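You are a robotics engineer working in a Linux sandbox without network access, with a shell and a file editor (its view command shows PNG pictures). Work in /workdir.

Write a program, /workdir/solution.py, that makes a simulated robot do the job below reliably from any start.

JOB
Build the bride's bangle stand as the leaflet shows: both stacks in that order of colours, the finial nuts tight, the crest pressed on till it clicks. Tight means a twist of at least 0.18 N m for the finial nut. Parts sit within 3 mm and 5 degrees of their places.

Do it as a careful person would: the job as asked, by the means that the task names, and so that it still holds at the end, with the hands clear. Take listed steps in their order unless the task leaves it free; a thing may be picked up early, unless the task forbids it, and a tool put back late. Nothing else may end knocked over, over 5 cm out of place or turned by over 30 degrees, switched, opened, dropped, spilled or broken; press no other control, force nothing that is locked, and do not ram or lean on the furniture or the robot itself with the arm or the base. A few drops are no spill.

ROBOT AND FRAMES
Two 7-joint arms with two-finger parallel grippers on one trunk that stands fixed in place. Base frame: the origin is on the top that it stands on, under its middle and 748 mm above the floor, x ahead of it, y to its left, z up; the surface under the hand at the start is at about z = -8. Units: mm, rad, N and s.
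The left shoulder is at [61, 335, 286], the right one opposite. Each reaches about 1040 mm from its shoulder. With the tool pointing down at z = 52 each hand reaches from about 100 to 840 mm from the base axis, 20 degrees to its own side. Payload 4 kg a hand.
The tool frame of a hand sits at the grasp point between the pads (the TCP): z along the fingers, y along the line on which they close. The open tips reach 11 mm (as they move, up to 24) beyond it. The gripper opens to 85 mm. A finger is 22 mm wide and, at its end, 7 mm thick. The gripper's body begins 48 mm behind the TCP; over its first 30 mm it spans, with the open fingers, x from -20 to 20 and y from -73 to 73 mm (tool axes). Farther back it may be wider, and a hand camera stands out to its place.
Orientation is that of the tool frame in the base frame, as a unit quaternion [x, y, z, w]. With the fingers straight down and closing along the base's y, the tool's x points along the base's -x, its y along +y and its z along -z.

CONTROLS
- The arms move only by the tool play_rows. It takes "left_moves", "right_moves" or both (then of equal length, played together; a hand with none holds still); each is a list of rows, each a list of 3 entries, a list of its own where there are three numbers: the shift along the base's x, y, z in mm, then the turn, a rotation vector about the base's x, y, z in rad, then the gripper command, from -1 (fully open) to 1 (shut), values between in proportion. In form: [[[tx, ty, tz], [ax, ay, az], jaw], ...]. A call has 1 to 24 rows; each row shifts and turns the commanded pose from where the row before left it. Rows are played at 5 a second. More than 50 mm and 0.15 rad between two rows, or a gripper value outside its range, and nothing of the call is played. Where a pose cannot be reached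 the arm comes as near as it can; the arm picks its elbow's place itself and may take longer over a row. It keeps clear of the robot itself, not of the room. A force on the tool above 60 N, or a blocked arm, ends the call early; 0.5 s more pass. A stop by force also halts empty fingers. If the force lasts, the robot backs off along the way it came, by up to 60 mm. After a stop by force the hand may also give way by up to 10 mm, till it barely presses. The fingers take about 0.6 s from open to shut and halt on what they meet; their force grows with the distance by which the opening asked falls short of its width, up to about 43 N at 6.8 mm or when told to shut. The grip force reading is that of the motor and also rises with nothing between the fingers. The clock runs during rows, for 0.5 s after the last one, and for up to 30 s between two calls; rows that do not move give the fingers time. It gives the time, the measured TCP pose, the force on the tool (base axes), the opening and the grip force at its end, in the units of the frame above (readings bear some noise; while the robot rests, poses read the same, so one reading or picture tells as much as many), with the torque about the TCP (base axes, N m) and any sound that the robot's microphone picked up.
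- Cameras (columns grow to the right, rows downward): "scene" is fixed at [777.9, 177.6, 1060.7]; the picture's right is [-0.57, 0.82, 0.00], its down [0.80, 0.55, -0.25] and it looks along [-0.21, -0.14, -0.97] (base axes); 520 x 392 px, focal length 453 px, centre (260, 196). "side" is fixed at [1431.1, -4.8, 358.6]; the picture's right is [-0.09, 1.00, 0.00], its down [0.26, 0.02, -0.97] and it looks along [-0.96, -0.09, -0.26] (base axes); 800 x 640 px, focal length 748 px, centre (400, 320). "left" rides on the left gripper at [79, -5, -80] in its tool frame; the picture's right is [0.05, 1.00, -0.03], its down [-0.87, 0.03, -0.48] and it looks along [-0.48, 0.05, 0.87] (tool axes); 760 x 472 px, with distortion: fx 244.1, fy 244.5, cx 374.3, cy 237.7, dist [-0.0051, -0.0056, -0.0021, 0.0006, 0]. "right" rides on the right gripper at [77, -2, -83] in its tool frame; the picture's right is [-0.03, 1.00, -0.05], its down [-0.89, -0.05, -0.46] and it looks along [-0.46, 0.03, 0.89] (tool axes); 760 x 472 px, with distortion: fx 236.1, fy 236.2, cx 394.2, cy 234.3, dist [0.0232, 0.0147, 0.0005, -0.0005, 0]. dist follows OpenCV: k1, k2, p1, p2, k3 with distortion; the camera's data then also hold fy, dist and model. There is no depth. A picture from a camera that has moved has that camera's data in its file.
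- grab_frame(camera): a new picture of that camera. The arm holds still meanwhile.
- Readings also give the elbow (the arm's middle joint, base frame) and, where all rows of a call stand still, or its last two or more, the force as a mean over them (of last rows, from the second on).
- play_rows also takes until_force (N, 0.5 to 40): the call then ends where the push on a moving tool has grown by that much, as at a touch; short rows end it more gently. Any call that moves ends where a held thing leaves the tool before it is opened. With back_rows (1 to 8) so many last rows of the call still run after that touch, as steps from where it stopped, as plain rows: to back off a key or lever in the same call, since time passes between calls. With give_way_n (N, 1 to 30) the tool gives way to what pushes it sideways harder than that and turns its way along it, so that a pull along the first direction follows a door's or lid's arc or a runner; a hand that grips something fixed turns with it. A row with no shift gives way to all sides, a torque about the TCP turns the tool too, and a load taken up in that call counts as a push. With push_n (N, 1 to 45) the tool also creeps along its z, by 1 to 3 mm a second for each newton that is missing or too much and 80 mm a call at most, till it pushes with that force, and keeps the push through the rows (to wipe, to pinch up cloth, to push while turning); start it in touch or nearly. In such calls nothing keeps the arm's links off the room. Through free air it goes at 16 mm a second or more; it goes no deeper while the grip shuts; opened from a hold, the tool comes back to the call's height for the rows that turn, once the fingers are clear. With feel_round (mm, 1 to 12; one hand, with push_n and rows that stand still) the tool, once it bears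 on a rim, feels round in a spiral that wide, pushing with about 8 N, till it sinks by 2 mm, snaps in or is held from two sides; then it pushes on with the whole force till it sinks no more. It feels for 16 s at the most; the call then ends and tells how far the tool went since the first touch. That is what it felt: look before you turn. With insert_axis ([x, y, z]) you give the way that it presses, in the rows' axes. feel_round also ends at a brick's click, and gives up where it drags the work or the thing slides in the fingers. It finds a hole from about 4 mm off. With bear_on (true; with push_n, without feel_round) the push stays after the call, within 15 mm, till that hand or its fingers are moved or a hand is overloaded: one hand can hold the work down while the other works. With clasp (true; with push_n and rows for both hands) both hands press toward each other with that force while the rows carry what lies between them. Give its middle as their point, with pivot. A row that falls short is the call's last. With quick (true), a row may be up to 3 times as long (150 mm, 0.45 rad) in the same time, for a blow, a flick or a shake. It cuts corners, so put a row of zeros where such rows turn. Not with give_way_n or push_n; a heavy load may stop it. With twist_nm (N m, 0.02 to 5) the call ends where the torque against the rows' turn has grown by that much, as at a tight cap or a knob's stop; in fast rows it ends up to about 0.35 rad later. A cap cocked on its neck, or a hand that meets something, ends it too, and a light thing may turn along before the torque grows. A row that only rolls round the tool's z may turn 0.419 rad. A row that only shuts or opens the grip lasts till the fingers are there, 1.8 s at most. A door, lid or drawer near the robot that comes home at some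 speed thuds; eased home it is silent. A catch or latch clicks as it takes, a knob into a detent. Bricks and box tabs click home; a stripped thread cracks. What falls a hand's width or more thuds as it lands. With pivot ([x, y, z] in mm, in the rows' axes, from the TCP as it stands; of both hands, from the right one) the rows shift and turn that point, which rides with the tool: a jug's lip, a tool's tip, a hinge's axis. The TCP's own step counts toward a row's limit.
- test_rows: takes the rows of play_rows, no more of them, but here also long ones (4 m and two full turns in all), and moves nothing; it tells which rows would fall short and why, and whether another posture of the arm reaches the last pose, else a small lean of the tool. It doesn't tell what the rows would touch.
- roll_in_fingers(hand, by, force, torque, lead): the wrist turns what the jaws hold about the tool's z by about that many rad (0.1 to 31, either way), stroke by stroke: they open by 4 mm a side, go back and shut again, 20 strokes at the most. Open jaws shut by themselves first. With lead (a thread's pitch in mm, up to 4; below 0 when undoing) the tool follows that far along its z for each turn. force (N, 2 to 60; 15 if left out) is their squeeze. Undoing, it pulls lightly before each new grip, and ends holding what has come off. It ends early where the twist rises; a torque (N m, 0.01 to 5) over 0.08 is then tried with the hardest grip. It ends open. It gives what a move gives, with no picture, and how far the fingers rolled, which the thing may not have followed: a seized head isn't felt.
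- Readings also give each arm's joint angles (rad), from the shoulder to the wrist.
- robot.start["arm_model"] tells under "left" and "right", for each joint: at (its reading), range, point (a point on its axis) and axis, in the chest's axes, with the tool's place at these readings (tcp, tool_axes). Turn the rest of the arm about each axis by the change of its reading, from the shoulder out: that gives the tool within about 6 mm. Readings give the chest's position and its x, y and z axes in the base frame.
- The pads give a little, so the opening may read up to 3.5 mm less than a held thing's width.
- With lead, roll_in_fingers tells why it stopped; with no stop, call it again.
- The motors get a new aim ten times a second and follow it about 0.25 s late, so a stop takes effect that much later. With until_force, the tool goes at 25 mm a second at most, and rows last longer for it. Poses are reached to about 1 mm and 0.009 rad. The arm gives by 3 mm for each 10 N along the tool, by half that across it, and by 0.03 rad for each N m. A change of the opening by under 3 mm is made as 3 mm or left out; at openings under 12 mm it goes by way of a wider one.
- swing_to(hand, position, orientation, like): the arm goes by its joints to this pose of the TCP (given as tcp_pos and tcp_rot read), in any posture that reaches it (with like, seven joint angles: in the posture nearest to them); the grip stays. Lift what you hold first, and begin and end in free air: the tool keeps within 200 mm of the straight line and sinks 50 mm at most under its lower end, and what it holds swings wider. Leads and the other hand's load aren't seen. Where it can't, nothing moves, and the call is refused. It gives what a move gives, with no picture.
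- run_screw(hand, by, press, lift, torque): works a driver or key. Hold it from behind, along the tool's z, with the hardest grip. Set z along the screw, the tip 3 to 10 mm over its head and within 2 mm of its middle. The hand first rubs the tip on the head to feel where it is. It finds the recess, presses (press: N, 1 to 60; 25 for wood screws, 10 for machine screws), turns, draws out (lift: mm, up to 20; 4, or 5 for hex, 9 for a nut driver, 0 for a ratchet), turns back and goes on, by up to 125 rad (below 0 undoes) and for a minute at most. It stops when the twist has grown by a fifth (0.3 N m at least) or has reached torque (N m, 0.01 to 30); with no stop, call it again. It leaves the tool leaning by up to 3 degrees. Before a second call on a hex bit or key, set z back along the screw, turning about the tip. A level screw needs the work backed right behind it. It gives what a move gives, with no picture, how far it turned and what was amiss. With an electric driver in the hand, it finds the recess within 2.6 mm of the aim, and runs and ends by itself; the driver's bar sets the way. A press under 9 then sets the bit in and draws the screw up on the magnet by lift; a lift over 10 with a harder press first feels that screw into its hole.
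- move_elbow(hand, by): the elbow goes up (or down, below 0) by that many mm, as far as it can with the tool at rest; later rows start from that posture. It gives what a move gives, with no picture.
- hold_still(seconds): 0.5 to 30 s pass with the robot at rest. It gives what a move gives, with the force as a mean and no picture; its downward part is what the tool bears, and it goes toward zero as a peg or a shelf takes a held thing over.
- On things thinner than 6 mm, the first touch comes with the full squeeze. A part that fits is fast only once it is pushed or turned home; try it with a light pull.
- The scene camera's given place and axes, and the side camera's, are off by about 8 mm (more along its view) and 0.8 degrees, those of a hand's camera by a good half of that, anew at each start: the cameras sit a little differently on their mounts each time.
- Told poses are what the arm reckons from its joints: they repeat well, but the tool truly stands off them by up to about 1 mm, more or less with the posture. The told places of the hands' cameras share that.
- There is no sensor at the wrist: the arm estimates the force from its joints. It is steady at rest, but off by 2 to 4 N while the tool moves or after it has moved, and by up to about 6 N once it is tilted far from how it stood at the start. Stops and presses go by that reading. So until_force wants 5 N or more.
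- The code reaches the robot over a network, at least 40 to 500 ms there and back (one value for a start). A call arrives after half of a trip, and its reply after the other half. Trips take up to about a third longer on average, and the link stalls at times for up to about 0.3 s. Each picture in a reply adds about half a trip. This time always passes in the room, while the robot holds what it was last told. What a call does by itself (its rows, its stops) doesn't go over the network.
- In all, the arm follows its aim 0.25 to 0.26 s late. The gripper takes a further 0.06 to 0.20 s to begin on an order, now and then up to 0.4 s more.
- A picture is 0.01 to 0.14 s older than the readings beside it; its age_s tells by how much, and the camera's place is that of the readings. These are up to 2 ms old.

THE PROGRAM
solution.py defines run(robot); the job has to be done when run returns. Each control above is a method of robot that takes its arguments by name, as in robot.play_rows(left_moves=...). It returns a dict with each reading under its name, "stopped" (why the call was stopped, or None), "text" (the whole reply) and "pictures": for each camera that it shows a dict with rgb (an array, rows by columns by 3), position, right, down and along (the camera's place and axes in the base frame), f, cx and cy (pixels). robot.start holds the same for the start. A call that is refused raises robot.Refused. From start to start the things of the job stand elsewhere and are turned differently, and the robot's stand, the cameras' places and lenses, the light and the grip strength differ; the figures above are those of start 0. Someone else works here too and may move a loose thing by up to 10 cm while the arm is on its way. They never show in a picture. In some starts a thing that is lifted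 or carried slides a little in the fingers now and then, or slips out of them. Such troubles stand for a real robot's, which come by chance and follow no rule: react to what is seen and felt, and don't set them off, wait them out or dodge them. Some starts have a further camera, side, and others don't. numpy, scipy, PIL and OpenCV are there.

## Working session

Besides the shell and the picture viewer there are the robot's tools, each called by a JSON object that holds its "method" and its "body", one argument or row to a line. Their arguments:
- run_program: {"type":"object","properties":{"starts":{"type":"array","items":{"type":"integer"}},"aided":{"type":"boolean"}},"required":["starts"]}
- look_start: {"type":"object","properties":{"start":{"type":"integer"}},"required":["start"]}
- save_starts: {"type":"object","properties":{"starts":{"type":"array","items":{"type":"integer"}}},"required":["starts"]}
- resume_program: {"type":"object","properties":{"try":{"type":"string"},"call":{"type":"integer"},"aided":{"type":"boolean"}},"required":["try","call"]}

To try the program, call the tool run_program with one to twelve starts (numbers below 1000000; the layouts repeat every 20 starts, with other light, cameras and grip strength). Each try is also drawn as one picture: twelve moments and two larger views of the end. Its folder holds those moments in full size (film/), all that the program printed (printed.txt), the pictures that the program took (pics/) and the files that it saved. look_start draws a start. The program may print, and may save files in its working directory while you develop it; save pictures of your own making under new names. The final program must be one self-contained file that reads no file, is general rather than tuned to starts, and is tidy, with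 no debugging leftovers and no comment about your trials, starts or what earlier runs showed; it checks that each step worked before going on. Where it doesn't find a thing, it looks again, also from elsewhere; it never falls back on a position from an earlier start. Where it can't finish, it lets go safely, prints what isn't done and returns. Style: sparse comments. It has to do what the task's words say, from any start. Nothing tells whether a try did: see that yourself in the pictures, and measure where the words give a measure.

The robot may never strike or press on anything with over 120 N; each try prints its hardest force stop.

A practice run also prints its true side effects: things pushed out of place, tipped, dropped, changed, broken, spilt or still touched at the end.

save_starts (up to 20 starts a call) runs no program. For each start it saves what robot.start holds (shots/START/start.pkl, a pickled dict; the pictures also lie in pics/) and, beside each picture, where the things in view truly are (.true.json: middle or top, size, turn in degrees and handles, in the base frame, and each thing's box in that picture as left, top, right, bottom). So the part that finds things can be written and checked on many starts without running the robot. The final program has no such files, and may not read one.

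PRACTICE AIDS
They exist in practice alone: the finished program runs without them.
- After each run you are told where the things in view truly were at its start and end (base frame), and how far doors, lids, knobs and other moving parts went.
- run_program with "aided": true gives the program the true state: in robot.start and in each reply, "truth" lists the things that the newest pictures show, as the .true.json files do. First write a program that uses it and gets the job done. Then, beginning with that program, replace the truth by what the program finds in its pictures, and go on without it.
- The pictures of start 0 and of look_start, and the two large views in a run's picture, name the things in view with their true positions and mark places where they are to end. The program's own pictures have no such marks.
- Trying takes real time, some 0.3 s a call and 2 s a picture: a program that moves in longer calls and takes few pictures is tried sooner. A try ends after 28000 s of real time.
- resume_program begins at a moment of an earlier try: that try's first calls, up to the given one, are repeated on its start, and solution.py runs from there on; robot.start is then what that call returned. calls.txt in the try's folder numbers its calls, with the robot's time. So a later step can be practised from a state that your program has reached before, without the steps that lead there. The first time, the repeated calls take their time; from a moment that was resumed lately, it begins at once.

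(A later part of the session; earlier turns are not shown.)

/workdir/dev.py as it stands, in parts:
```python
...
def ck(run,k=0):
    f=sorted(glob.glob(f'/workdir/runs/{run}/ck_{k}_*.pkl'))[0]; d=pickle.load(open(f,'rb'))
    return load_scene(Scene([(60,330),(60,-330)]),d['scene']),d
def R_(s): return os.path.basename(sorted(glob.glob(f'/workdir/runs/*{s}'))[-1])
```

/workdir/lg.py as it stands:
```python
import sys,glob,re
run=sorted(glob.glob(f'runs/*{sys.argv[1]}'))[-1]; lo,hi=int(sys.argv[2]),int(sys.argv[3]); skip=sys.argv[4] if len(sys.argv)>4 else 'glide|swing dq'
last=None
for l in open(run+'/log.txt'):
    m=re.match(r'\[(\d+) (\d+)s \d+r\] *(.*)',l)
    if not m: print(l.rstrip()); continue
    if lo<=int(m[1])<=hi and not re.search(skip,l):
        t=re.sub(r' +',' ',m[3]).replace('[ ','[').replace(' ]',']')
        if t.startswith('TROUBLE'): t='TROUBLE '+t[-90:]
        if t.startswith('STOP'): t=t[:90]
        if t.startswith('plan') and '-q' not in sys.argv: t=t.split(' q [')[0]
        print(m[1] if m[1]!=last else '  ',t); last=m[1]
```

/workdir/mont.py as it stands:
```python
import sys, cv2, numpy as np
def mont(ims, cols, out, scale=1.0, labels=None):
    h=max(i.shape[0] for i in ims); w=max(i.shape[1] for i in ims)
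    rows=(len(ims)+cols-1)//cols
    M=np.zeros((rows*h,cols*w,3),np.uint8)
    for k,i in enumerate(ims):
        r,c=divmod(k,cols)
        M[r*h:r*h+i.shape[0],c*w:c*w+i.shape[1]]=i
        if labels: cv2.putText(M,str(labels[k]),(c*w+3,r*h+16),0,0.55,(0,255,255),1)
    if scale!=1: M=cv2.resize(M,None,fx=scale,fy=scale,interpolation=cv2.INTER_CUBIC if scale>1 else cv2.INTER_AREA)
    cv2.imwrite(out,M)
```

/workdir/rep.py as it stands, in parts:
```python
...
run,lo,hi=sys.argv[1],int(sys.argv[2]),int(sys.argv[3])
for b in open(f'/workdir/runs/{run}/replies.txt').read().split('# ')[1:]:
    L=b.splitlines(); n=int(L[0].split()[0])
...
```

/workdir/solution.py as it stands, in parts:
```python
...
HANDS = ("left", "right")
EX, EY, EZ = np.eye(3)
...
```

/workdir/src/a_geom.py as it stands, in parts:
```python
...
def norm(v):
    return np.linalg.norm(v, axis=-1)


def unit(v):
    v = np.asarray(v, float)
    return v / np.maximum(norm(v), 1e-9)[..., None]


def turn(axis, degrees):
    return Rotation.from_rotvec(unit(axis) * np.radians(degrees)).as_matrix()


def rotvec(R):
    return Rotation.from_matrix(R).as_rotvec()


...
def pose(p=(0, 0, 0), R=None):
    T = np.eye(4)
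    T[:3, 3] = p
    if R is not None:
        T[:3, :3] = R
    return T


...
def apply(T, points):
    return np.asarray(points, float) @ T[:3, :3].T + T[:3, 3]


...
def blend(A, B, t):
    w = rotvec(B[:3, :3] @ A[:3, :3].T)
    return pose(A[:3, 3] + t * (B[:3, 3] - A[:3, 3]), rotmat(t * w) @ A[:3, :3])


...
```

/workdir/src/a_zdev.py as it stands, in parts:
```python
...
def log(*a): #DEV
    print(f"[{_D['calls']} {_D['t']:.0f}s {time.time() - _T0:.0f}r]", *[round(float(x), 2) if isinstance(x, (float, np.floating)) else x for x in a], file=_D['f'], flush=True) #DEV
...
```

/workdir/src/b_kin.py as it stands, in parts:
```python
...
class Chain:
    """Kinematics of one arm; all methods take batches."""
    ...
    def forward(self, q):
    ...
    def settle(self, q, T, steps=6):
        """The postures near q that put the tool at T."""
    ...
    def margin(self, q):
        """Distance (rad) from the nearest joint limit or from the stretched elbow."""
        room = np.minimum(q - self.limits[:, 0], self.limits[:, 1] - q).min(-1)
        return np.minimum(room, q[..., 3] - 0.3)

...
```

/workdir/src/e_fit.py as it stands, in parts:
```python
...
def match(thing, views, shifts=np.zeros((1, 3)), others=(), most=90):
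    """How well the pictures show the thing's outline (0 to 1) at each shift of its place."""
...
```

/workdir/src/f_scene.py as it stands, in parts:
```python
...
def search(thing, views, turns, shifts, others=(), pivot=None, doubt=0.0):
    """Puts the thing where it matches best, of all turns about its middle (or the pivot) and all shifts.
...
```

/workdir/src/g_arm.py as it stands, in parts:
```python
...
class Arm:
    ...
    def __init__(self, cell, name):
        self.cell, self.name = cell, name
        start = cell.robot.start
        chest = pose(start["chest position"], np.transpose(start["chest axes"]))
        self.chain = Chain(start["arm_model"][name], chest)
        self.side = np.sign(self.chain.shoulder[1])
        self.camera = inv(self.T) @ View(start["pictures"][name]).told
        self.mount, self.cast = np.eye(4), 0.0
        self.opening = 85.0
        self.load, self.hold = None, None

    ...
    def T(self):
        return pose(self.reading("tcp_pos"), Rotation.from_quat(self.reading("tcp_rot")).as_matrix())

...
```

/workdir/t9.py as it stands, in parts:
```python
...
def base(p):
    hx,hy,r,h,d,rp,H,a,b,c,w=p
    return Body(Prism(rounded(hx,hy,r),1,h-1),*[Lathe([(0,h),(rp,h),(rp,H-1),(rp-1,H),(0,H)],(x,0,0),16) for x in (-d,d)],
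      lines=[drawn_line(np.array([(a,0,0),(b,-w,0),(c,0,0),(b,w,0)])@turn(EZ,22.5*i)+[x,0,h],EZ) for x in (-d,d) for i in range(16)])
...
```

View /workdir/v/a.png

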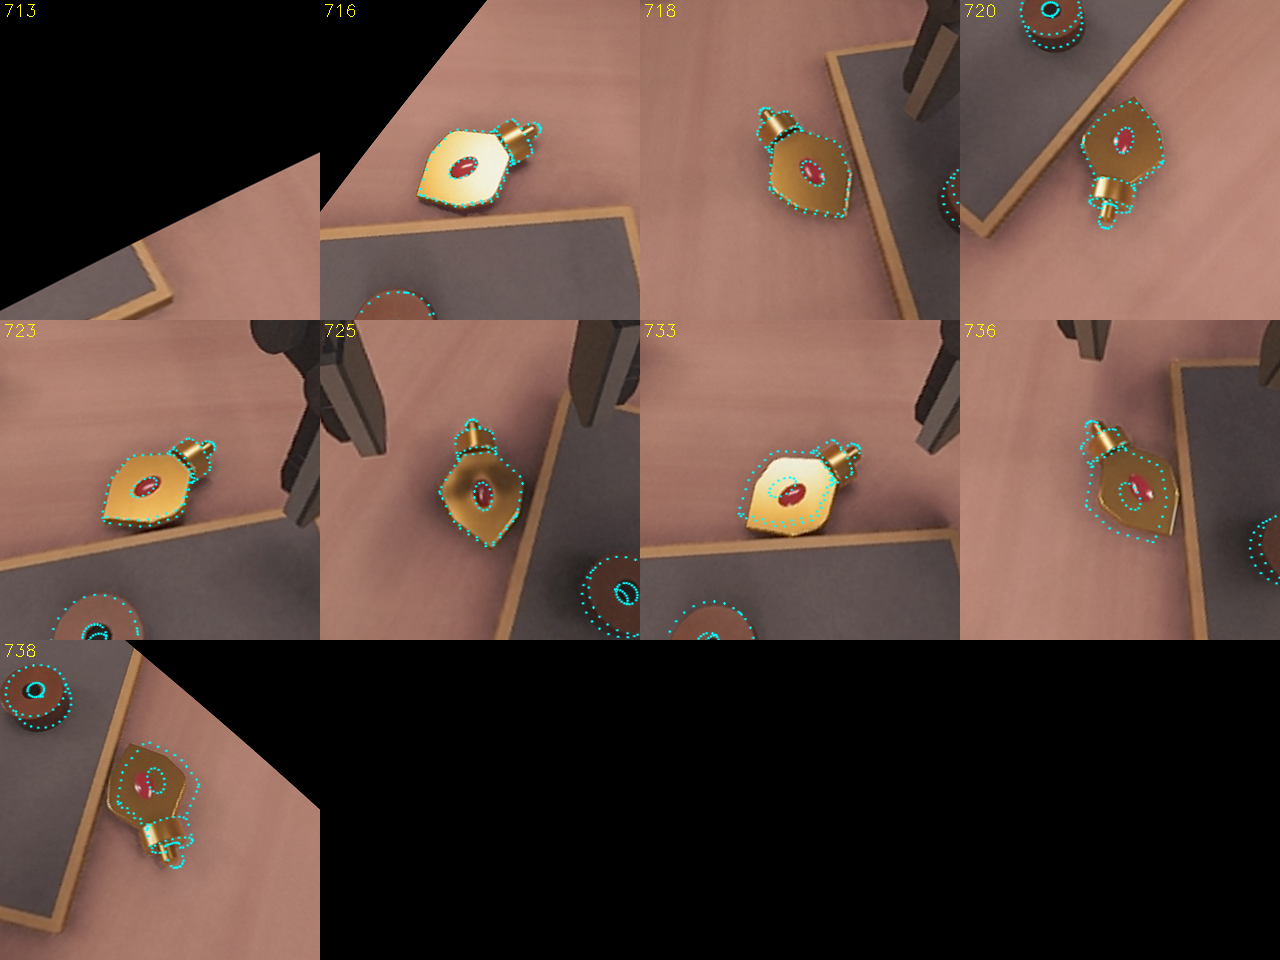

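```bash
cd /workdir && python3 lg.py start49 605 622 xxx -q | cut -c1-200 | tail -16; grep -A14 "^# 618 " runs/013_start49/replies.txt | cut -c1-330 | grep -v right_; grep -A22 "^# 553 " runs/013_start40/replies.txt | cut -c1-330| grep -v left_; for r in runs/01[23]*; do echo $r $(grep "hardest press" $r/replies.txt | tail -1); done
```

```text
605 STOP play_rows stopped in row 9 (left hand): the force on the tool changed by as much as w
   lower [0.36 -0.77 3.71] [0.3 0.4 0.9] 25.6
609 glide 24 dq [-0.33 -0.03 -0.62 -0.01 0.42 0.01 -0.34] miss [0.61 0.29]
611 glide 3 dq [-0.06 0.03 -0.15 0.01 0.12 -0.02 -0.07] miss [0.91 0.36]
612 seen nut [285.5 -180.82 16.24] [-0.02 -1. 0.04] q 0.58 foot 8.99 [0.28 0.39 4.44] 0.41 2
   plan nut left cost 4.24 slack 15.0 take [285.5 -180.81 31.12] [-1. 0.02 0.] 17.47 leave [573.47 -97.9 13.06] 70.0 q [1.22 1. -0. 0.98 0.11 1.45 0.35] [1.14 1.36 0. 1.01 1.26 1.39 -2.36]
614 lower [0. -0.29 -0.72] [2.5 0.4 -0.2] 42.0
615 grip nut 26.32 25.6 32.9 [0. -0.29 -0.92] [2.5 0.4 -0.2]
618 STOP play_rows stopped in row 21 (left hand): the arm was blocked (upper arm on something 
   glide 21 dq [0.44 0.18 1.14 0.09 -1.23 -0.44 0.6] miss [13.7 2.36]
   TROUBLE  was blocked (upper arm on something outside); the commanded pose is now the measured one 
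621 glide 14 dq [0.08 -0.01 0.18 0. -0.14 0.04 0.08] miss [0.39 0.27]
622 hold nut 0.5 [-0.21 -0.3 -0.12] [-0.02 0.03 -0.05] 0.51 [1.15 -0.06 -3.05] [0.01 4.99 0.03] 
# 618 play_rows {'left_moves': (21, array([288.46,  83.91, -10.1 ]), 0.5690305535648545)} 
 t: 1023.2
left_tcp_pos: [568.5, -103.2, 61.3]
left_tcp_rot: [0.802, 0.202, 0.545, -0.137]
left_wrist_force: [5.7, 1.1, 1.8]
left_ft_torque: [-0.03, 0.28, 0.32]
left_width: 25.6
left_grip_force: 32.8
left_joint angles: [1.581, 1.538, 1.14, 1.103, 0.024, 0.946, -1.763]
left_elbow: [65.2, -90.9, 294.1]
# 553 play_rows {'right_moves': (17, array([1.29, 0.8 , 0.69]), np.float64(0.11222997267652235))} 
 t: 1012.0
right_tcp_pos: [408.6, -63.1, 150.1]
right_tcp_rot: [0.225, 0.974, 0.009, 0.002]
right_wrist_force: [0.0, 0.1, -0.9]
right_ft_torque: [0.08, -0.18, 0.04]
right_width: 37.2
right_grip_force: 0.0
right_joint angles: [1.361, 1.463, 2.08, 1.815, -1.34, 2.033, -3.065]
right_elbow: [161.8, 77.0, 325.1]
right hand out of reach, approached as far as the arm can: row 12 (row 12: joint 6, 7 at its end (1 is at the shoulder); short by 1.0 mm and 0.07 rad)
right joints allow a turn about the tool's z of: [0.0, -6.283]
the right upper arm leant on something, up to 60 N
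chest position: [-0.0, 0.0, 285.9]
chest axes: [[1.0, 0.0, 0.0001], [0.0, 1.0, -0.0002], [-0.0001, 0.0002, 1.0]]
runs/012_start42
runs/012_start43
runs/013_start40 hardest press of base, trunk or arm so far: 60 N
runs/013_start41
runs/013_start44
runs/013_start45
runs/013_start46
runs/013_start47
runs/013_start48
runs/013_start49 hardest press of base, trunk or arm so far: 62 N
```

```bash
cd /workdir && cat src/b_kin.py; python3 lg.py start40 545 558 xxx -q | cut -c1-200 | tail -22
```

```text
# ---------------------------------------------------------------- kinematics

class Chain:
    """Kinematics of one arm; all methods take batches."""

    def __init__(self, model, chest):
        self.limits = np.array(model["range"])
        self.points = apply(chest, model["point"])
        self.axes = unit(np.array(model["axis"]) @ chest[:3, :3].T)
        self.tool = chest @ frame(model["tcp"], *np.array(model["tool_axes"])[[2, 0]])
        points, axes, tool = self.forward(-np.array([model["at"]]))
        self.points, self.axes, self.tool = points[0], axes[0], tool[0]
        self.signs = np.sign(self.axes[:, 1] + self.axes[:, 2])
        z = self.points[:, 2]
        self.shoulder = np.append(self.points[0, :2], z[1])
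        self.lengths = z[3] - z[1], z[5] - z[3], self.tool[2, 3] - z[5]

    def forward(self, q):
        n = len(q)
        R, t = np.tile(np.eye(3), (n, 1, 1)), np.zeros((n, 3))
        points, axes = np.empty((n, 7, 3)), np.empty((n, 7, 3))
        for j in range(7):
            points[:, j], axes[:, j] = R @ self.points[j] + t, R @ self.axes[j]
            R = R @ rotmat(q[:, j, None] * self.axes[j])
            t = points[:, j] - R @ self.points[j]
        T = np.tile(np.eye(4), (n, 1, 1))
        T[:, :3, :3], T[:, :3, 3] = R, t
        return points, axes, T @ self.tool

    def settle(self, q, T, steps=6):
        """The postures near q that put the tool at T."""
        q = np.array(q, float)
        for _ in range(steps):
            points, axes, now = self.forward(q)
            miss = np.concatenate([(T[..., :3, 3] - now[:, :3, 3]) / 300,
                                   rotvec(T[..., :3, :3] @ now[:, :3, :3].swapaxes(1, 2))], 1)
            J = np.concatenate([np.cross(axes, now[:, None, :3, 3] - points) / 300, axes], 2)
            step = J @ np.linalg.solve(J.swapaxes(1, 2) @ J + 1e-4 * np.eye(6), miss[..., None])
            q += np.clip(step[..., 0], -0.4, 0.4)
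        return q

    def postures(self, T, swivels=(0, -20, 20, -40, 40, -60, 60, -80, 80)):
        """Rough postures (poses x swivels x 7) over the elbow's swivel."""
        upper, lower, tool = self.lengths
        n = len(T)
        swivel = np.radians(np.tile(swivels, n))
        T = np.repeat(T, len(swivels), 0)
        wrist = T[:, :3, 3] - tool * T[:, :3, 2] - self.shoulder
        d, u = norm(wrist), unit(wrist)
        q4 = np.arccos(np.clip((d * d - upper ** 2 - lower ** 2) / (2 * upper * lower), -1, 1))
        lean = np.arctan2(lower * np.sin(q4), upper + lower * np.cos(q4))[:, None]
        up = unit(EZ - u * u[:, 2:])
        out = np.cos(swivel)[:, None] * up + np.sin(swivel)[:, None] * np.cross(u, up)
        e = np.cos(lean) * u + np.sin(lean) * out
        q1, q2 = np.arctan2(e[:, 1], e[:, 0]), np.arccos(np.clip(e[:, 2], -1, 1))
        back = np.sum(e[:, :2] * u[:, :2], 1) < 0
        q1, q2 = np.where(back, q1 - np.pi * np.sign(q1), q1), np.where(back, -q2, q2)
        R = Rotation.from_euler("ZY", np.column_stack([q1, q2]))
        bend = R.inv().apply(np.sin(lean) * u - np.cos(lean) * out)
        q3 = np.arctan2(bend[:, 1], bend[:, 0])
        R = R * Rotation.from_euler("ZY", np.column_stack([q3, q4]))
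        W = R.inv().as_matrix() @ T[:, :3, :3] @ self.tool[:3, :3].T
        q = np.column_stack([q1, q2, q3, q4, np.arctan2(W[:, 1, 2], W[:, 0, 2]),
                             np.arccos(np.clip(W[:, 2, 2], -1, 1)), np.arctan2(W[:, 2, 1], -W[:, 2, 0])])
        return q.reshape(n, -1, 7) * self.signs

    def margin(self, q):
        """Distance (rad) from the nearest joint limit or from the stretched elbow."""
        room = np.minimum(q - self.limits[:, 0], self.limits[:, 1] - q).min(-1)
        return np.minimum(room, q[..., 3] - 0.3)

    def strain(self, q):
        """How awkward a posture is."""
        room = np.minimum(q - self.limits[:, 0], self.limits[:, 1] - q)
        return (6 * np.sum(np.maximum(0.55 - room, 0) ** 2, -1) + 0.25 * q[..., 2] ** 2
                + 4 * np.maximum(0.45 - abs(q[..., 5]), 0) + 3 * np.maximum(0.8 - q[..., 3], 0)
                + 0.05 * q[..., 4] ** 2 + 4 * np.maximum(abs(q[..., 4]) - 1.5, 0) + 3 * np.maximum(0.2 - abs(q[..., 1]), 0))


545 rolled 14.49 [-0.49 0.2 2.21] [1.4 0.77 1.22 1.8 -0.78 1.16 -3.07]
547 rolled 27.05 [-0.89 -0.1 -0.89] [1.39 0.76 1.2 1.81 -0.78 1.13 -3.06]
549 rolled 39.62 [-0.99 0.2 -1.49] [1.39 0.77 1.21 1.81 -0.78 1.15 -3.06]
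552 STOP roll_in_fingers the twist at the wrist rose to the torque asked for
   rolled 45.24 [-1.29 -0.8 -0.69] [1.2 0.6 0.83 1.8 -0.53 0.99 -2.16]
553 STOP play_rows stopped in row 13 (right hand): the arm was blocked (upper arm on something
   TROUBLE  was blocked (upper arm on something outside); the commanded pose is now the measured one 
555 TROUBLE f"no clear way for the {self.name} arm") <run_path>.NoWay: no clear way for the right arm 
558 swing dq [-0.01 0. -0.01 -0. -0. 0. -0.]
```

```bash
cd /workdir && sed -n 618,620p runs/013_start49/calls.txt | cut -c1-300; grep -A8 "^# 617 " runs/013_start49/replies.txt | cut -c1-400; cat > t20.py <<'E'
from dev import *
for r in ('start40','start49'):
    S,d=ck(R_(r),14); L=S.leaflet
    print(r,L.p,L.axis,apply(L.T,np.array([[210,150,0],[-210,150,0.]])), S.base.p)
E
python3 t20.py; cat runs/013*/log.txt | grep "glide" | python3 -c "
import sys,re,numpy as np
d=np.array([[float(x) for x in re.search(r'dq \[(.*?)\]',l)[1].split()] for l in sys.stdin]); print(len(d)); print(np.percentile(abs(d),[50,90,97,99,100],axis=0).round(2))"
```

```text
618 1023.2 s play_rows
619 1025.3 s play_rows
620 1025.8 s test_rows
# 617 test_rows {'left_moves': (21, array([288.46,  83.91, -10.1 ]), 0.5690305535648545)} 
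 every row is in reach
# 618 play_rows {'left_moves': (21, array([288.46,  83.91, -10.1 ]), 0.5690305535648545)} 
 t: 1023.2
left_tcp_pos: [568.5, -103.2, 61.3]
left_tcp_rot: [0.802, 0.202, 0.545, -0.137]
left_wrist_force: [5.7, 1.1, 1.8]
left_ft_torque: [-0.03, 0.28, 0.32]
left_width: 25.6
start40 [ 227.41 -194.76  128.12] [0.54 0.68 0.5 ] [[  16.12 -123.93  258.27]
 [ 345.91 -384.    257.53]] [457.49 -45.72  -8.73]
start49 [344.05 257.61 130.76] [ 0.47 -0.72  0.5 ] [[479.29 435.35 260.08]
 [127.1  206.51 260.85]] [447.11 -21.53  -5.88]
2599
[[0.08 0.01 0.16 0.01 0.08 0.01 0.07]
 [0.3  0.07 0.46 0.02 0.26 0.06 0.19]
 [0.45 0.15 0.66 0.03 0.4  0.11 0.3 ]
 [0.57 0.23 0.85 0.03 0.54 0.19 0.43]
 [0.87 0.7  1.68 0.1  1.67 0.49 1.35]]
```

```bash
cd /workdir && cat > drift.py <<'E'
from dev import *
import re
def calls(run):
    txt=open(f'runs/{run}/replies.txt').read(); st={}; out=[]
    for blk in re.split(r'^# ',txt,flags=re.M)[1:]:
        head=blk.split('\n')[0]; new=dict(st)
        for m in re.finditer(r'^(left|right)_(tcp_pos|tcp_rot|joint angles): (\[.*?\])',blk,re.M): new[m[1],m[2]]=np.array(eval(m[3]))
        m=re.match(r"(\d+) play_rows \{'(left|right)_moves': \((\d+)",head)
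        if m and (m[2],'tcp_pos') in st: out.append((int(m[1]),m[2],int(m[3]),st[m[2],'joint angles'],new[m[2],'joint angles'],'stopped' in blk))
        st=new
    return out
def chains(run):
    s=ck(run)[1]['start']; chest=pose(s["chest position"], np.transpose(s["chest axes"]))
    return {h:Chain(s['arm_model'][h],chest) for h in HANDS}
def path(ch,a,b,n=16):
    Ts=ch.forward(np.linspace(a,b,12))[2]; here,T=Ts[0],Ts[-1]; turns=Ts[:,:3,:3]
    spin=np.degrees(rotvec(turns[1:]@turns[:-1].swapaxes(1,2))[:,2].sum()); un=pose(T[:3,3],turn(EZ,-spin)@T[:3,:3])
    return np.array([pose(blend(here,un,t)[:3,3],turn(EZ,spin*t)@blend(here,un,t)[:3,:3]) for t in np.linspace(0,1,n+1)[1:]])
def swivel(ch,q):
    P=ch.forward(q)[0]; u=unit(P[:,5]-ch.shoulder); e=P[:,3]-ch.shoulder; up=unit(EZ-u*u[:,2:])
    return np.degrees(np.arctan2(np.sum(e*np.cross(u,up),1),np.sum(e*up,1)))
if __name__=='__main__':
    D={h:[] for h in HANDS}
    for run in sorted(glob.glob('runs/013*')):
        run=os.path.basename(run); C=chains(run)
        for n,h,rows,a,b,stop in calls(run):
            if abs(a-b).max()>0.05: D[h].append((run,n,rows,a,b,path(C[h],a,b)))
    pickle.dump(D,open('/tmp/drift.pkl','wb'))
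    for h in HANDS:
        ch=C[h]; a=np.array([d[3] for d in D[h]]); b=np.array([d[4] for d in D[h]]); P=np.array([d[5] for d in D[h]])
        q=a
        for k in range(16): q=ch.settle(q,P[:,k],3)
        print(h,len(a),'drift',np.percentile(abs(swivel(ch,b)-swivel(ch,a)),[50,90,99,100]),'resid',np.percentile(abs(swivel(ch,b)-swivel(ch,q)),[50,90,99,100]))
    print(ch.limits.T)
E
python3 drift.py
```

```text
left 1448 drift [ 1.71  9.34 26.57 75.97] resid [ 0.21  0.77  1.77 21.25]
right 1923 drift [ 3.42 12.09 33.83 81.98] resid [ 0.32  0.87  1.52 63.29]
[[-3.05 -2.2  -3.05  0.03 -3.05 -2.04 -3.05]
 [ 3.05  2.2   3.05  2.53  3.05  2.04  3.05]]
```

```bash
cd /workdir && cat > t20.py <<'E'
from drift import *
D=pickle.load(open('/tmp/drift.pkl','rb')); C=chains('013_start49')
for h in HANDS:
    ch=C[h]; a=np.array([d[3] for d in D[h]]); b=np.array([d[4] for d in D[h]]); P=np.array([d[5] for d in D[h]])
    q=a; m=ch.margin(a)
    for k in range(16): q=ch.settle(q,P[:,k],3); m=np.minimum(m,ch.margin(q))
    r=abs(swivel(ch,b)-swivel(ch,q))
    for i in np.argsort(-r)[:7]: print(D[h][i][:3],round(r[i],1),round(m[i],2),q[i],b[i])
    for lo,hi in ((0,.1),(.1,.2),(.2,.3),(.3,.5)): k=(m>lo)&(m<hi); print(lo,k.sum(),np.percentile(r[k],[50,90]) if k.any() else '')
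E
python3 t20.py; grep -h rolled runs/01[23]*/log.txt | cut -c1-130 | head -40
```

```text
('013_start49', 431, 3) 21.3 0.32 [ 0.5   1.23  0.11  0.62  0.    0.93 -0.28] [ 0.6   1.24  0.49  0.63 -0.43  0.96 -0.12]
('013_start47', 83, 13) 12.1 0.58 [ 0.26  0.5  -0.05  1.94  0.1   0.95  0.15] [-0.02  0.55 -0.44  1.93  0.31  0.99 -0.08]
('013_start40', 87, 5) 7.3 0.65 [ 0.29  0.77 -0.71  1.87 -0.35  0.71 -1.24] [ 0.21  0.83 -0.87  1.86 -0.16  0.68 -1.41]
('013_start45', 524, 3) 7.2 0.55 [ 0.    0.48  0.07  1.87 -0.04  0.8  -1.37] [-0.18  0.49 -0.18  1.86  0.12  0.81 -1.52]
('013_start45', 82, 8) 6.9 0.61 [ 0.78  0.22 -0.19  1.62  0.04  1.31 -2.45] [ 1.14  0.21  0.25  1.63 -0.06  1.31 -2.34]
('013_start47', 474, 3) 6.8 0.36 [ 0.62  0.47 -0.14  1.92  0.09  0.76 -2.7 ] [ 0.81  0.46  0.11  1.93 -0.07  0.76 -2.54]
('013_start49', 451, 17) 6.3 0.19 [ 0.2   0.85 -0.44  1.12 -0.13  1.39  1.94] [ 0.15  0.88 -0.57  1.12 -0.03  1.38  1.87]
0 0 
0.1 8 [0.42 2.72]
0.2 15 [0.41 0.82]
0.3 503 [0.25 0.81]
('013_start40', 553, 17) 63.3 -0.43 [ 1.4   0.76  1.24  1.82 -0.8   1.16 -3.48] [ 1.36  1.46  2.08  1.81 -1.34  2.03 -3.06]
('013_start40', 310, 11) 10.4 0.47 [ 0.54  0.53 -0.4   1.67  0.47  1.12 -2.19] [ 0.77  0.49 -0.07  1.68  0.3   1.06 -2.03]
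('013_start49', 67, 3) 5.9 0.57 [ 1.28  0.53  0.67  1.76 -0.39  0.99 -1.5 ] [ 1.16  0.5   0.5   1.75 -0.29  0.96 -1.6 ]
('013_start48', 544, 18) 3.5 0.44 [-1.33  0.3  -1.04  1.39  0.25  1.6  -0.37] [-1.27  0.27 -0.93  1.39  0.21  1.59 -0.33]
('013_start40', 485, 21) 3.3 0.55 [ 0.72  1.28  0.77  0.89 -0.14  1.49 -2.05] [ 0.7   1.26  0.71  0.89 -0.09  1.49 -2.08]
('013_start40', 602, 13) 2.8 0.77 [ 1.38  0.88  0.57  1.44 -0.53  0.97 -1.2 ] [ 1.35  0.87  0.51  1.44 -0.48  0.96 -1.24]
('013_start44', 493, 17) 2.7 0.58 [ 0.02  0.39 -0.66  1.38  0.23  1.46  2.46] [-0.02  0.41 -0.75  1.38  0.27  1.47  2.42]
0 1 [1.17 1.17]
0.1 1 [0.57 0.57]
0.2 14 [0.54 0.98]
0.3 618 [0.32 0.91]
[597 998s 1280r]    rolled 17.1 [ 0.56 -1.03  0.8 ] [ 0.82  0.77  0.77  1.45 -0.57  1.16 -2.96]
[599 1062s 1592r]    rolled 29.67 [ 0.16 -1.03 -1.  ] [ 0.82  0.76  0.76  1.45 -0.56  1.15 -2.96]
[601 1101s 1732r]    rolled 32.81 [ 0.46 -0.33 -0.8 ] [ 0.4   0.67 -0.01  1.45  0.01  1.02 -0.39]
[546 923s 1165r]    rolled 11.87 [-0.17  0.94  2.2 ] [-0.07  0.79 -1.09  1.7   0.76  1.13  2.98]
[548 985s 1460r]    rolled 24.43 [-0.37  0.54  0.8 ] [-0.07  0.8  -1.1   1.72  0.79  1.13  2.95]
[550 1051s 1722r]    rolled 34.09 [ 0.43  0.44 -1.3 ] [ 0.3   0.56 -0.39  1.71  0.24  0.93  0.63]
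[545 826s 1308r]    rolled 14.49 [-0.49  0.2   2.21] [ 1.4   0.77  1.22  1.8  -0.78  1.16 -3.07]
[547 895s 1650r]    rolled 27.05 [-0.89 -0.1  -0.89] [ 1.39  0.76  1.2   1.81 -0.78  1.13 -3.06]
[549 965s 2012r]    rolled 39.62 [-0.99  0.2  -1.49] [ 1.39  0.77  1.21  1.81 -0.78  1.15 -3.06]
[552 1008s 2235r]    rolled 45.24 [-1.29 -0.8  -0.69] [ 1.2   0.6   0.83  1.8  -0.53  0.99 -2.16]
[568 1054s 2319r]    rolled 45.26 [ 0.24 -0.04  0.55] [ 0.62  0.49 -0.04  1.78  0.02  0.87  1.16]
[666 1276s 2932r]    rolled 17.28 [-0.55  0.31  0.65] [ 1.03  0.78  0.79  1.44 -0.56  1.16 -3.  ]
[668 1344s 3288r]    rolled 29.84 [ 0.55 -0.29  0.05] [ 1.01  0.76  0.74  1.45 -0.53  1.14 -3.02]
[670 1410s 3653r]    rolled 42.41 [ 0.55  0.01 -3.65] [ 1.    0.77  0.73  1.45 -0.53  1.13 -3.03]
[675 1449s 3814r]    rolled 45.55 [ 0.55 -0.09 -0.75] [ 0.61  0.68  0.03  1.43 -0.02  1.03 -0.46]
[532 870s 1078r]    rolled 15.01 [0.55 0.05 1.7 ] [ 0.21  0.84 -1.05  1.56  0.75  1.19  2.95]
[535 943s 1429r]    rolled 27.58 [ 0.05 -0.25 -0.5 ] [ 0.22  0.84 -1.06  1.57  0.78  1.19  2.92]
[537 1010s 1748r]    rolled 40.14 [ 0.05 -0.55 -1.7 ] [ 0.23  0.84 -1.05  1.57  0.79  1.2   2.91]
[543 1044s 1862r]    rolled 42.34 [-0.05 -0.35 -0.4 ] [ 0.41  0.68 -0.63  1.56  0.44  1.05  1.41]
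[623 1239s 2428r]    rolled 17.28 [ 0.38 -0.74  1.52] [ 1.08  0.81  0.7   1.29 -0.52  1.22 -3.06]
[626 1302s 2685r]    rolled 29.67 [ 0.38 -0.94  0.42] [ 1.05  0.8   0.64  1.29 -0.48  1.2  -2.91]
[629 1365s 2995r]    rolled 42.24 [ 0.28 -0.74 -2.68] [ 1.04  0.8   0.62  1.29 -0.48  1.2  -2.92]
[633 1389s 3085r]    rolled 42.43 [ 0.48 -0.54  0.22] [ 0.68  0.74 -0.09  1.28  0.07  1.12 -0.4 ]
[557 818s 1012r]    rolled 15.01 [-0.04 -0.41  3.22] [ 0.26  0.85 -1.05  1.51  0.74  1.23  3.04]
[559 886s 1318r]    rolled 27.58 [ 0.06 -0.31 -0.28] [ 0.26  0.86 -1.08  1.52  0.78  1.24  3.02]
[561 928s 1507r]    rolled 32.13 [-0.14 -0.11 -0.88] [ 0.53  0.65 -0.5   1.55  0.35  1.03  0.97]
[686 1194s 2103r]    rolled 14.84 [-0.54 -0.94  2.53] [ 0.23  0.86 -0.87  1.33  0.67  1.24  2.88]
[688 1256s 2389r]    rolled 27.4 [-0.84 -1.04  0.83] [ 0.22  0.87 -0.9   1.33  0.69  1.25  2.87]
[694 1301s 2558r]    rolled 32.11 [-0.34 -1.24 -1.47] [ 0.44  0.74 -0.38  1.33  0.28  1.13  0.94]
```

```bash
cd /workdir && python3 - <<'E'
import glob,re,numpy as np
from collections import defaultdict
Q=defaultdict(list)
for f in sorted(glob.glob('runs/01[23]*/log.txt')):
    if 'start45' in f: continue
    L=open(f).read().splitlines(); prev=None
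    for i,l in enumerate(L):
        if ' sits ' in l:
            m=re.search(r'sits ([\d.]+) \[(.*?)\] ([\d.]+)',l); k=L[i+1].split('seen ')[1].split()[0]
            d=np.array(m[2].split(),float); Q[k].append([float(m[1]),np.linalg.norm(d),d[2],float(m[3])])
            if i+2<len(L) and (' sits ' in L[i+2] or 'TROUBLE' in L[i+2]): print(f[5:16],l[:5],k,m[0],L[i+1][-32:])
for k,v in Q.items(): print(k,len(v),np.percentile(v,[0,50,100],axis=0).T.round(2).tolist())
E
grep -h TROUBLE runs/013_start4[0149]/log.txt | sed -E 's/TROUBLE.*run_path>\.//' | cut -c1-120 | head -20
```

```text
roll 18 [[0.53, 0.62, 0.67], [0.32, 0.89, 1.53], [-1.36, -0.55, 0.07], [0.04, 0.36, 1.19]]
gold 26 [[0.38, 0.52, 0.66], [0.29, 0.72, 1.4], [-0.73, -0.05, 0.58], [0.06, 0.58, 2.37]]
red 26 [[0.46, 0.54, 0.6], [0.11, 0.72, 1.47], [-0.72, -0.11, 0.44], [0.1, 0.48, 2.12]]
white 16 [[0.43, 0.61, 0.63], [0.32, 1.1, 2.19], [-0.5, 0.09, 0.56], [0.03, 0.61, 1.05]]
green 14 [[0.51, 0.59, 0.61], [0.23, 0.82, 1.9], [-0.76, -0.2, 0.38], [0.34, 1.02, 1.95]]
bar 5 [[0.57, 0.61, 0.65], [0.22, 0.74, 0.95], [-0.69, -0.48, -0.13], [0.75, 1.15, 1.75]]
nut 16 [[0.39, 0.46, 0.52], [0.35, 1.14, 2.12], [-0.9, -0.34, 1.2], [0.29, 0.92, 1.44]]
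crest 2 [[0.53, 0.56, 0.6], [0.89, 1.19, 1.49], [-0.55, -0.41, -0.27], [0.98, 1.14, 1.31]]
[553 1012s 2239r]    Trouble: the right arm was stopped: stopped in row 13 (right hand): the arm was blocked (upper arm 
[555 1014s 2242r]    NoWay: no clear way for the right arm 
[92 148s 142r]    NoWay: no clear way for the right arm 
[265 412s 374r]    Trouble: no loose white bangle is in sight 
[349 526s 445r]    Trouble: no loose white bangle is in sight 
[432 641s 517r]    Trouble: no loose white bangle is in sight 
[515 754s 591r]    Trouble: no loose white bangle is in sight 
[598 870s 665r]    Trouble: no loose white bangle is in sight 
[680 974s 733r]    Trouble: no loose white bangle is in sight 
[763 1090s 807r]    Trouble: no loose white bangle is in sight 
[847 1207s 879r]    Trouble: no loose white bangle is in sight 
[931 1324s 958r]    Trouble: no loose white bangle is in sight 
[1015 1442s 1037r]    Trouble: no loose white bangle is in sight 
[1097 1546s 1105r]    Trouble: no loose white bangle is in sight 
[1180 1660s 1184r]    Trouble: no loose white bangle is in sight 
[1263 1775s 1265r]    Trouble: no loose white bangle is in sight 
[1347 1895s 1348r]    Trouble: no loose white bangle is in sight 
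[147 217s 230r]    Trouble: there is no room to grasp the gold bangle 
[432 578s 567r]    Trouble: the gold bangle cannot be grasped 
[502 676s 657r]    Trouble: there is no room to grasp the finial nut 
```

```bash
cd /workdir && for s in 41 45 46; do echo == $s; python3 lg.py start$s 60 90 | grep -E "seen (crest|holder)" | cut -c1-130; python3 lg.py start$s 91 2000 | grep -E "plan crest" | head -1 | cut -c1-100; done; cat src/c_cam.py | sed -n 1,75p; sed -n '/^def hand_spheres/,/^$/p' src/d_shape.py src/c_cam.py
```

```text
== 41
   seen crest [427.34 -296. 12.89] [-0.87 0.24 -0.42] q 0.32 foot 9.28 [0.01 -0.07 4.37] 0.19 4
   seen crest [478.05 -126.95 11.07] [0.99 -0.11 0.1] q 0.29 foot 8.89 [0.07 0.06 4.51] 0.3 4
   seen crest [618.73 470.04 1.61] [0.94 -0.31 0.11] q 0.19 foot -1.48 [0.17 0.46 4.33] 0.7 2
   seen holder [426.4 -211.7 5.07] [0. 0. 1.] q 0.72 foot 7.76 [0.35 0.23 4.13] 0.08 4
   seen holder [480.85 -127.43 12.63] [0. 0. 1.] q 0.47 foot 15.31 [0.29 0.75 4.46] 0.83 4
   seen holder [425.16 -294.24 14.24] [0. 0. 1.] q 0.45 foot 16.92 [0.25 0.65 4.51] 0.77 4
   plan crest right cost 6.33 slack 15.0 take [344.89 -253.52 16.79] [-0.99 -0.15 -0.] 48.13 leave [
== 45
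   seen crest [442.04 -50.99 3.6] [0.87 0.34 -0.37] q 0.26 foot 3.21 [0.03 -0.06 4.59] 0.46 4
   seen crest [478.62 -152.79 6.42] [-0.98 -0.12 -0.15] q 0.23 foot 8.38 [0.01 -0.08 4.45] 0.22 4
   seen crest [672.61 509.18 1.32] [0.68 -0.72 -0.11] q 0.36 foot 2.6 [0.31 0.16 4.59] 0.4 4
   seen holder [429.37 -127.62 1.14] [0. 0. 1.] q 0.63 foot 3.65 [0.27 0.05 4.41] 0.25 4
   seen holder [472.98 -150.55 6.69] [0. 0. 1.] q 0.41 foot 9.2 [0.18 0.37 4.4] 0.39 4
   seen holder [442.97 -48.63 5.23] [0. 0. 1.] q 0.4 foot 7.74 [0.22 0.46 4.62] 0.57 4
== 46
   seen crest [645.27 -278.1 2.73] [0.27 0.96 0.06] q 0.4 foot 1.8 [-0.02 -0.07 4.65] 0.51 2
   seen crest [575.26 -206.85 -0.88] [0.2 0.98 0.04] q 0.37 foot -1.15 [-0.02 -0.08 4.54] 0.36 4
   seen crest [522.08 -264.51 -5.18] [-0.84 -0.53 0.11] q 0.48 foot -6.65 [0.27 0.23 4.5] 0.26 4
   seen holder [595.85 -225. 6.96] [0. 0. 1.] q 0.68 foot 10.75 [0.19 0.09 4.45] 0.29 4
   seen holder [644.48 -273.15 9.28] [0. 0. 1.] q 0.45 foot 13.07 [0.17 0.41 4.46] 0.36 2
   seen holder [579.1 -198.2 -3.7] [0. 0. 1.] q 0.46 foot 0.09 [0.03 0.06 4.15] 0.21 4
# ---------------------------------------------------------------- cameras

class View:
    """A picture with its camera; mount corrects the told place of the camera."""

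    def __init__(self, picture, mount=None, cast=0.0):
        self.cast = cast
        self.rgb = np.ascontiguousarray(picture["rgb"], np.uint8)
        self.told = frame(picture["position"], picture["along"], picture["right"])
        self.f = np.array([picture["f"], picture.get("fy", picture["f"])])
        self.centre = np.array([picture["cx"], picture["cy"]]) - PIXEL_MIDDLE
        self.dist = np.array(picture.get("dist", np.zeros(5)), float)
        self.size = np.array(self.rgb.shape[1::-1])
        self.open = np.ones(self.rgb.shape[:2], np.uint8)
        self.remount(np.eye(4) if mount is None else mount)

    def remount(self, mount):
        self.T = self.told @ mount
        self.eye = self.T[:3, 3]

    def project(self, points):
        c = (np.asarray(points, float) - self.eye) @ self.T[:3, :3]
        depth = np.maximum(c[..., 2], 1e-3)
        x, y = np.clip(c[..., 0] / depth, -20, 20), np.clip(c[..., 1] / depth, -20, 20)
        k1, k2, p1, p2, k3 = self.dist
        r2 = np.minimum(x * x + y * y, 4.5)
        k = 1 + r2 * (k1 + r2 * (k2 + r2 * k3))
        xy = np.stack([x * k + 2 * p1 * x * y + p2 * (r2 + 2 * x * x),
                       y * k + 2 * p2 * x * y + p1 * (r2 + 2 * y * y)], -1)
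        return xy * self.f + self.centre

    def rays(self, pixels):
        xy = (np.asarray(pixels, float).reshape(-1, 1, 2) - self.centre) / self.f
        xy = cv2.undistortPointsIter(xy, np.eye(3), self.dist, None, None, (cv2.TERM_CRITERIA_COUNT, 20, 0))[:, 0]
        return unit(np.column_stack([xy, np.ones(len(xy))])) @ self.T[:3, :3].T

    def on_level(self, pixels, z):
        rays = self.rays(pixels)
        return self.eye + rays * (z - self.eye[2]) / rays[:, 2:]

    def blot(self, mask, corners):
        """Clears the pixels of the mask that a convex solid covers."""
        depth = (corners - self.eye) @ self.T[:3, 2] - 20
        front, back = depth > 0, depth <= 0
        if front.any():
            share = (depth[front, None] / (depth[front, None] - depth[back]))[..., None]
            cuts = corners[front, None] * (1 - share) + corners[back] * share
            pixels = self.project(np.vstack([corners[front], cuts.reshape(-1, 3)]))
            cv2.fillConvexPoly(mask, cv2.convexHull(np.round(pixels).astype(np.int32)), 0)

    def cover(self, body, T):
        """Marks the pixels that a held body covers."""
        for solid in body.solids:
            for corners in solid.convex_parts():
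                self.blot(self.open, apply(T, corners))
        self.open = cv2.erode(self.open, np.ones((5, 5)))

    def hide(self, tool, width):
        """Marks the pixels that the camera's own gripper covers."""
        h, tip = width / 2, tip_reach(width)
        pieces = [(11.3, [(h - 0.3, tip), (h + 7.5, tip), (h - 0.3, tip - 40), (h + 7.5, tip - 40)]),
                  (8.0, [(h + 5, tip - 5), (h + 15, tip - 5), (h + 5, tip - 45), (h + 16, tip - 45)]),
                  (16.0, [(h, tip - 38), (h + 36, tip - 38), (h / 2 + 56, -90), (30, -90)]),
                  (20.5, [(h + 1, tip - 40), (h + 14, tip - 38), (5, -77), (25, -90)]),
                  (17.0, [(0, -46), (24, -47), (43, -70), (43, -90), (0, -90)])]
        for (x, outline), sign in itertools.product(pieces, (-1, 1)):
            corners = [(side * x, sign * y, z) for y, z in outline for side in (-1, 1)]
            self.blot(self.open, apply(tool, corners))
        self.open = cv2.erode(self.open, np.ones((3, 3)))

    def sample(self, pixels, image=None):
        """Colours at a 2-D array of pixels, and whether each is in plain view."""
        pixels = pixels.astype(np.float32)
        colours = cv2.remap(self.rgb if image is None else image, pixels, None, cv2.INTER_LINEAR,
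                            borderMode=cv2.BORDER_REPLICATE)
def hand_spheres(width):
    """Spheres (x, y, z, radius) that cover gripper, camera and wrist, in tool axes."""
    h, tip = width / 2, tip_reach(width)
    crank = np.radians(38.5 - 0.54 * width)
    knuckle = np.array([30.6 + 31.8 * np.cos(crank), -81 + 31.8 * np.sin(crank)])
    side = [(x, h + y, tip - 0.5, 0.5) for x in (-10.5, 0, 10.5) for y in (0.5, 6.5)]
    side += [(x, h + 3.5, tip - z, 3.5) for x in (-7.5, 0, 7.5) for z in (3.5, 10, 17, 25, 34)]
    side += [(x, h + 8.5, tip - z, 5.5) for x in (-2.5, 2.5) for z in (11, 19, 27, 35)]
    side += [(x, *yz, 11) for x in (-5, 5) for yz in np.linspace([h + 23, tip - 48], knuckle, 4)]
    side += [(x, *yz, 7.5) for x in (-13, 0, 13) for yz in np.linspace([h + 8, tip - 45], [13, -77], 5)[:4]]
    side += [(0, 12, -63, 16), (0, 26, -74, 16), (0, 14, -88, 23), (81, 11, -97, 24)]
    middle = [(55, 0, -108, 13)] + [(*25 * c[:2], -113, 15) for c in circle(8)]
    middle += [(0, 0, -z, 40) for z in (135, 165, 195, 225, 255)] + [(0, 0, -z, 50) for z in (285, 310)]
    middle += [(58 * np.cos(a), 58 * np.sin(a), -150, 22) for a in np.radians([-60, -36, -12, 12, 36, 60])]
    return np.vstack([side, np.multiply(side, [1, -1, 1, 1]), middle])
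```

```bash
cd /workdir && cp -r src bak/src2 && cat sub.py && cat src/a_geom.py | sed -n 1,111p && grep -n "class Thing" -A32 src/d_shape.py && cat fake.py | head -60; ls exp
```

```text
def sub(p,*pairs):
    p='/workdir/src/'+p; s=open(p).read()
    for a,b in zip(pairs[::2],pairs[1::2]):
        assert s.count(a)==1,(p,a,s.count(a)); s=s.replace(a,b)
    open(p,'w').write(s)
def cut(p,a,b,new):
    p='/workdir/src/'+p; s=open(p).read(); assert s.count(a)==1,(a,s.count(a)); i=s.index(a); j=s.index(b,i+1) if b else len(s)
    open(p,'w').write(s[:i]+new+s[j:])
"""Builds the bangle stand: rolls, two stacks of bangles, cross bar, finial nuts and crest."""
import contextlib
import functools
import itertools
from dataclasses import dataclass, replace

import cv2
import numpy as np
from scipy import ndimage
from scipy.optimize import linear_sum_assignment
from scipy.sparse import coo_matrix
from scipy.sparse.csgraph import connected_components
from scipy.spatial.transform import Rotation

HANDS = ("left", "right")
EX, EY, EZ = np.eye(3)
DOWN = np.diag([-1.0, 1.0, -1.0])


class Trouble(Exception):
    """A step did not work."""


class Slipped(Trouble):
    """A part has left the fingers."""


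class NoWay(Trouble):
    """An arm cannot get to where it is wanted."""


# ---------------------------------------------------------------- geometry

def norm(v):
    return np.linalg.norm(v, axis=-1)


def unit(v):
    v = np.asarray(v, float)
    return v / np.maximum(norm(v), 1e-9)[..., None]


def turn(axis, degrees):
    return Rotation.from_rotvec(unit(axis) * np.radians(degrees)).as_matrix()


def rotvec(R):
    return Rotation.from_matrix(R).as_rotvec()


def rotmat(w):
    return Rotation.from_rotvec(w).as_matrix()


def angle(a, b):
    return np.degrees(np.arccos(np.clip(np.sum(unit(a) * unit(b), -1), -1, 1)))


def turn_onto(a, b):
    """The smallest rotation that takes direction a to direction b."""
    axis = np.cross(unit(a), unit(b))
    if norm(axis) < 1e-8:
        axis = np.cross(a, [0.6, 0.7, 0.3])
    return turn(axis, angle(a, b))


def pose(p=(0, 0, 0), R=None):
    T = np.eye(4)
    T[:3, 3] = p
    if R is not None:
        T[:3, :3] = R
    return T


def frame(p, z, x):
    z = unit(z)
    y = unit(np.cross(z, x))
    return pose(p, np.column_stack([np.cross(y, z), y, z]))


def inv(T):
    return pose(-T[:3, :3].T @ T[:3, 3], T[:3, :3].T)


def apply(T, points):
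    return np.asarray(points, float) @ T[:3, :3].T + T[:3, 3]


def shifted(T, by):
    return pose(by) @ T


def swung(T, R, pivot):
    return pose(pivot - R @ pivot, R) @ T


def blend(A, B, t):
    w = rotvec(B[:3, :3] @ A[:3, :3].T)
    return pose(A[:3, 3] + t * (B[:3, 3] - A[:3, 3]), rotmat(t * w) @ A[:3, :3])


def gap(A, B):
    """Distance (mm) and angle (degrees) between two poses."""
    return norm(A[:3, 3] - B[:3, 3]), np.degrees(norm(rotvec(B[:3, :3] @ A[:3, :3].T)))


def circle(n):
    a = (np.arange(n) + 0.5) * 2 * np.pi / n
    return np.column_stack([np.cos(a), np.sin(a), np.zeros(n)])


136:class Thing:
137-    kind: str
138-    body: Body
139-    T: np.ndarray
140-    berth: float = 0.0
141-    quality: float = 0.0
142-
143-    @property
144-    def p(self):
145-        return self.T[:3, 3]
146-
147-    @property
148-    def axis(self):
149-        return self.T[:3, 2]
150-
151-    @property
152-    def middle(self):
153-        return apply(self.T, (self.body.bounds.low + self.body.bounds.high) / 2)
154-
155-    @property
156-    def reach(self):
157-        return norm(self.body.bounds.high - self.body.bounds.low) / 2
158-
159-    def distance(self, points, within=30.0):
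160-        return self.body.distance((points - self.p) @ self.T[:3, :3], within)
161-
162-
163-def clearance(centres, radii, things, cap=30.0):
164-    """The least room between each set of spheres (sets x spheres x 3) and the things, less their berth."""
165-    flat, flat_radii = centres.reshape(-1, 3), np.broadcast_to(radii, centres.shape[:2]).ravel()
166-    room = np.full(len(flat), cap)
167-    for thing in things:
168-        offset = flat - thing.middle
"""kinematic stand-in for checking planning code offline"""
from dev import *
from dev import _D
class Fake:
    class Refused(Exception): pass
    def __init__(s,n):
        s.start=start(n); s.s={k:v for k,v in s.start.items() if k!='pictures'}; s.s['stopped']=None; s.s['text']=''
        chest=pose(s.start["chest position"], np.transpose(s.start["chest axes"]))
        s.ch={h:Chain(s.start['arm_model'][h],chest) for h in HANDS}
    def put(s,h,T,q):
        q=s.ch[h].settle(np.array([q]),T)[0]; s.s[h+'_joint angles']=q; s.s[h+'_tcp_pos']=T[:3,3]; s.s[h+'_tcp_rot']=Rotation.from_matrix(T[:3,:3]).as_quat()
    def play_rows(s,**k):
        for h in HANDS:
            for d,w,j in k.get(h+'_moves',[]):
                assert norm(np.array(d))<=50 and norm(np.array(w))<=.15,(d,w)
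                s.put(h,pose(np.add(s.s[h+'_tcp_pos'],d),rotmat(w)@Rotation.from_quat(s.s[h+'_tcp_rot']).as_matrix()),s.s[h+'_joint angles']); s.s['t']+=.2; s.s[h+'_width']=42.5*(1-j)
        s.s['t']+=.8; return dict(s.s)
    def test_rows(s,**k): return {'text':'every row is in reach'}
    def swing_to(s,hand,position,orientation,like):
        s.s['t']+=1+abs(np.subtract(like,s.s[hand+'_joint angles'])).max()/.45; s.put(hand,pose(position,Rotation.from_quat(orientation).as_matrix()),like); return dict(s.s)
    def grab_frame(s,camera): return {'pictures':s.start['pictures'],'text':''}
e1.py
e2.py
e3.py
e4.py
e5.py
e6.py
```

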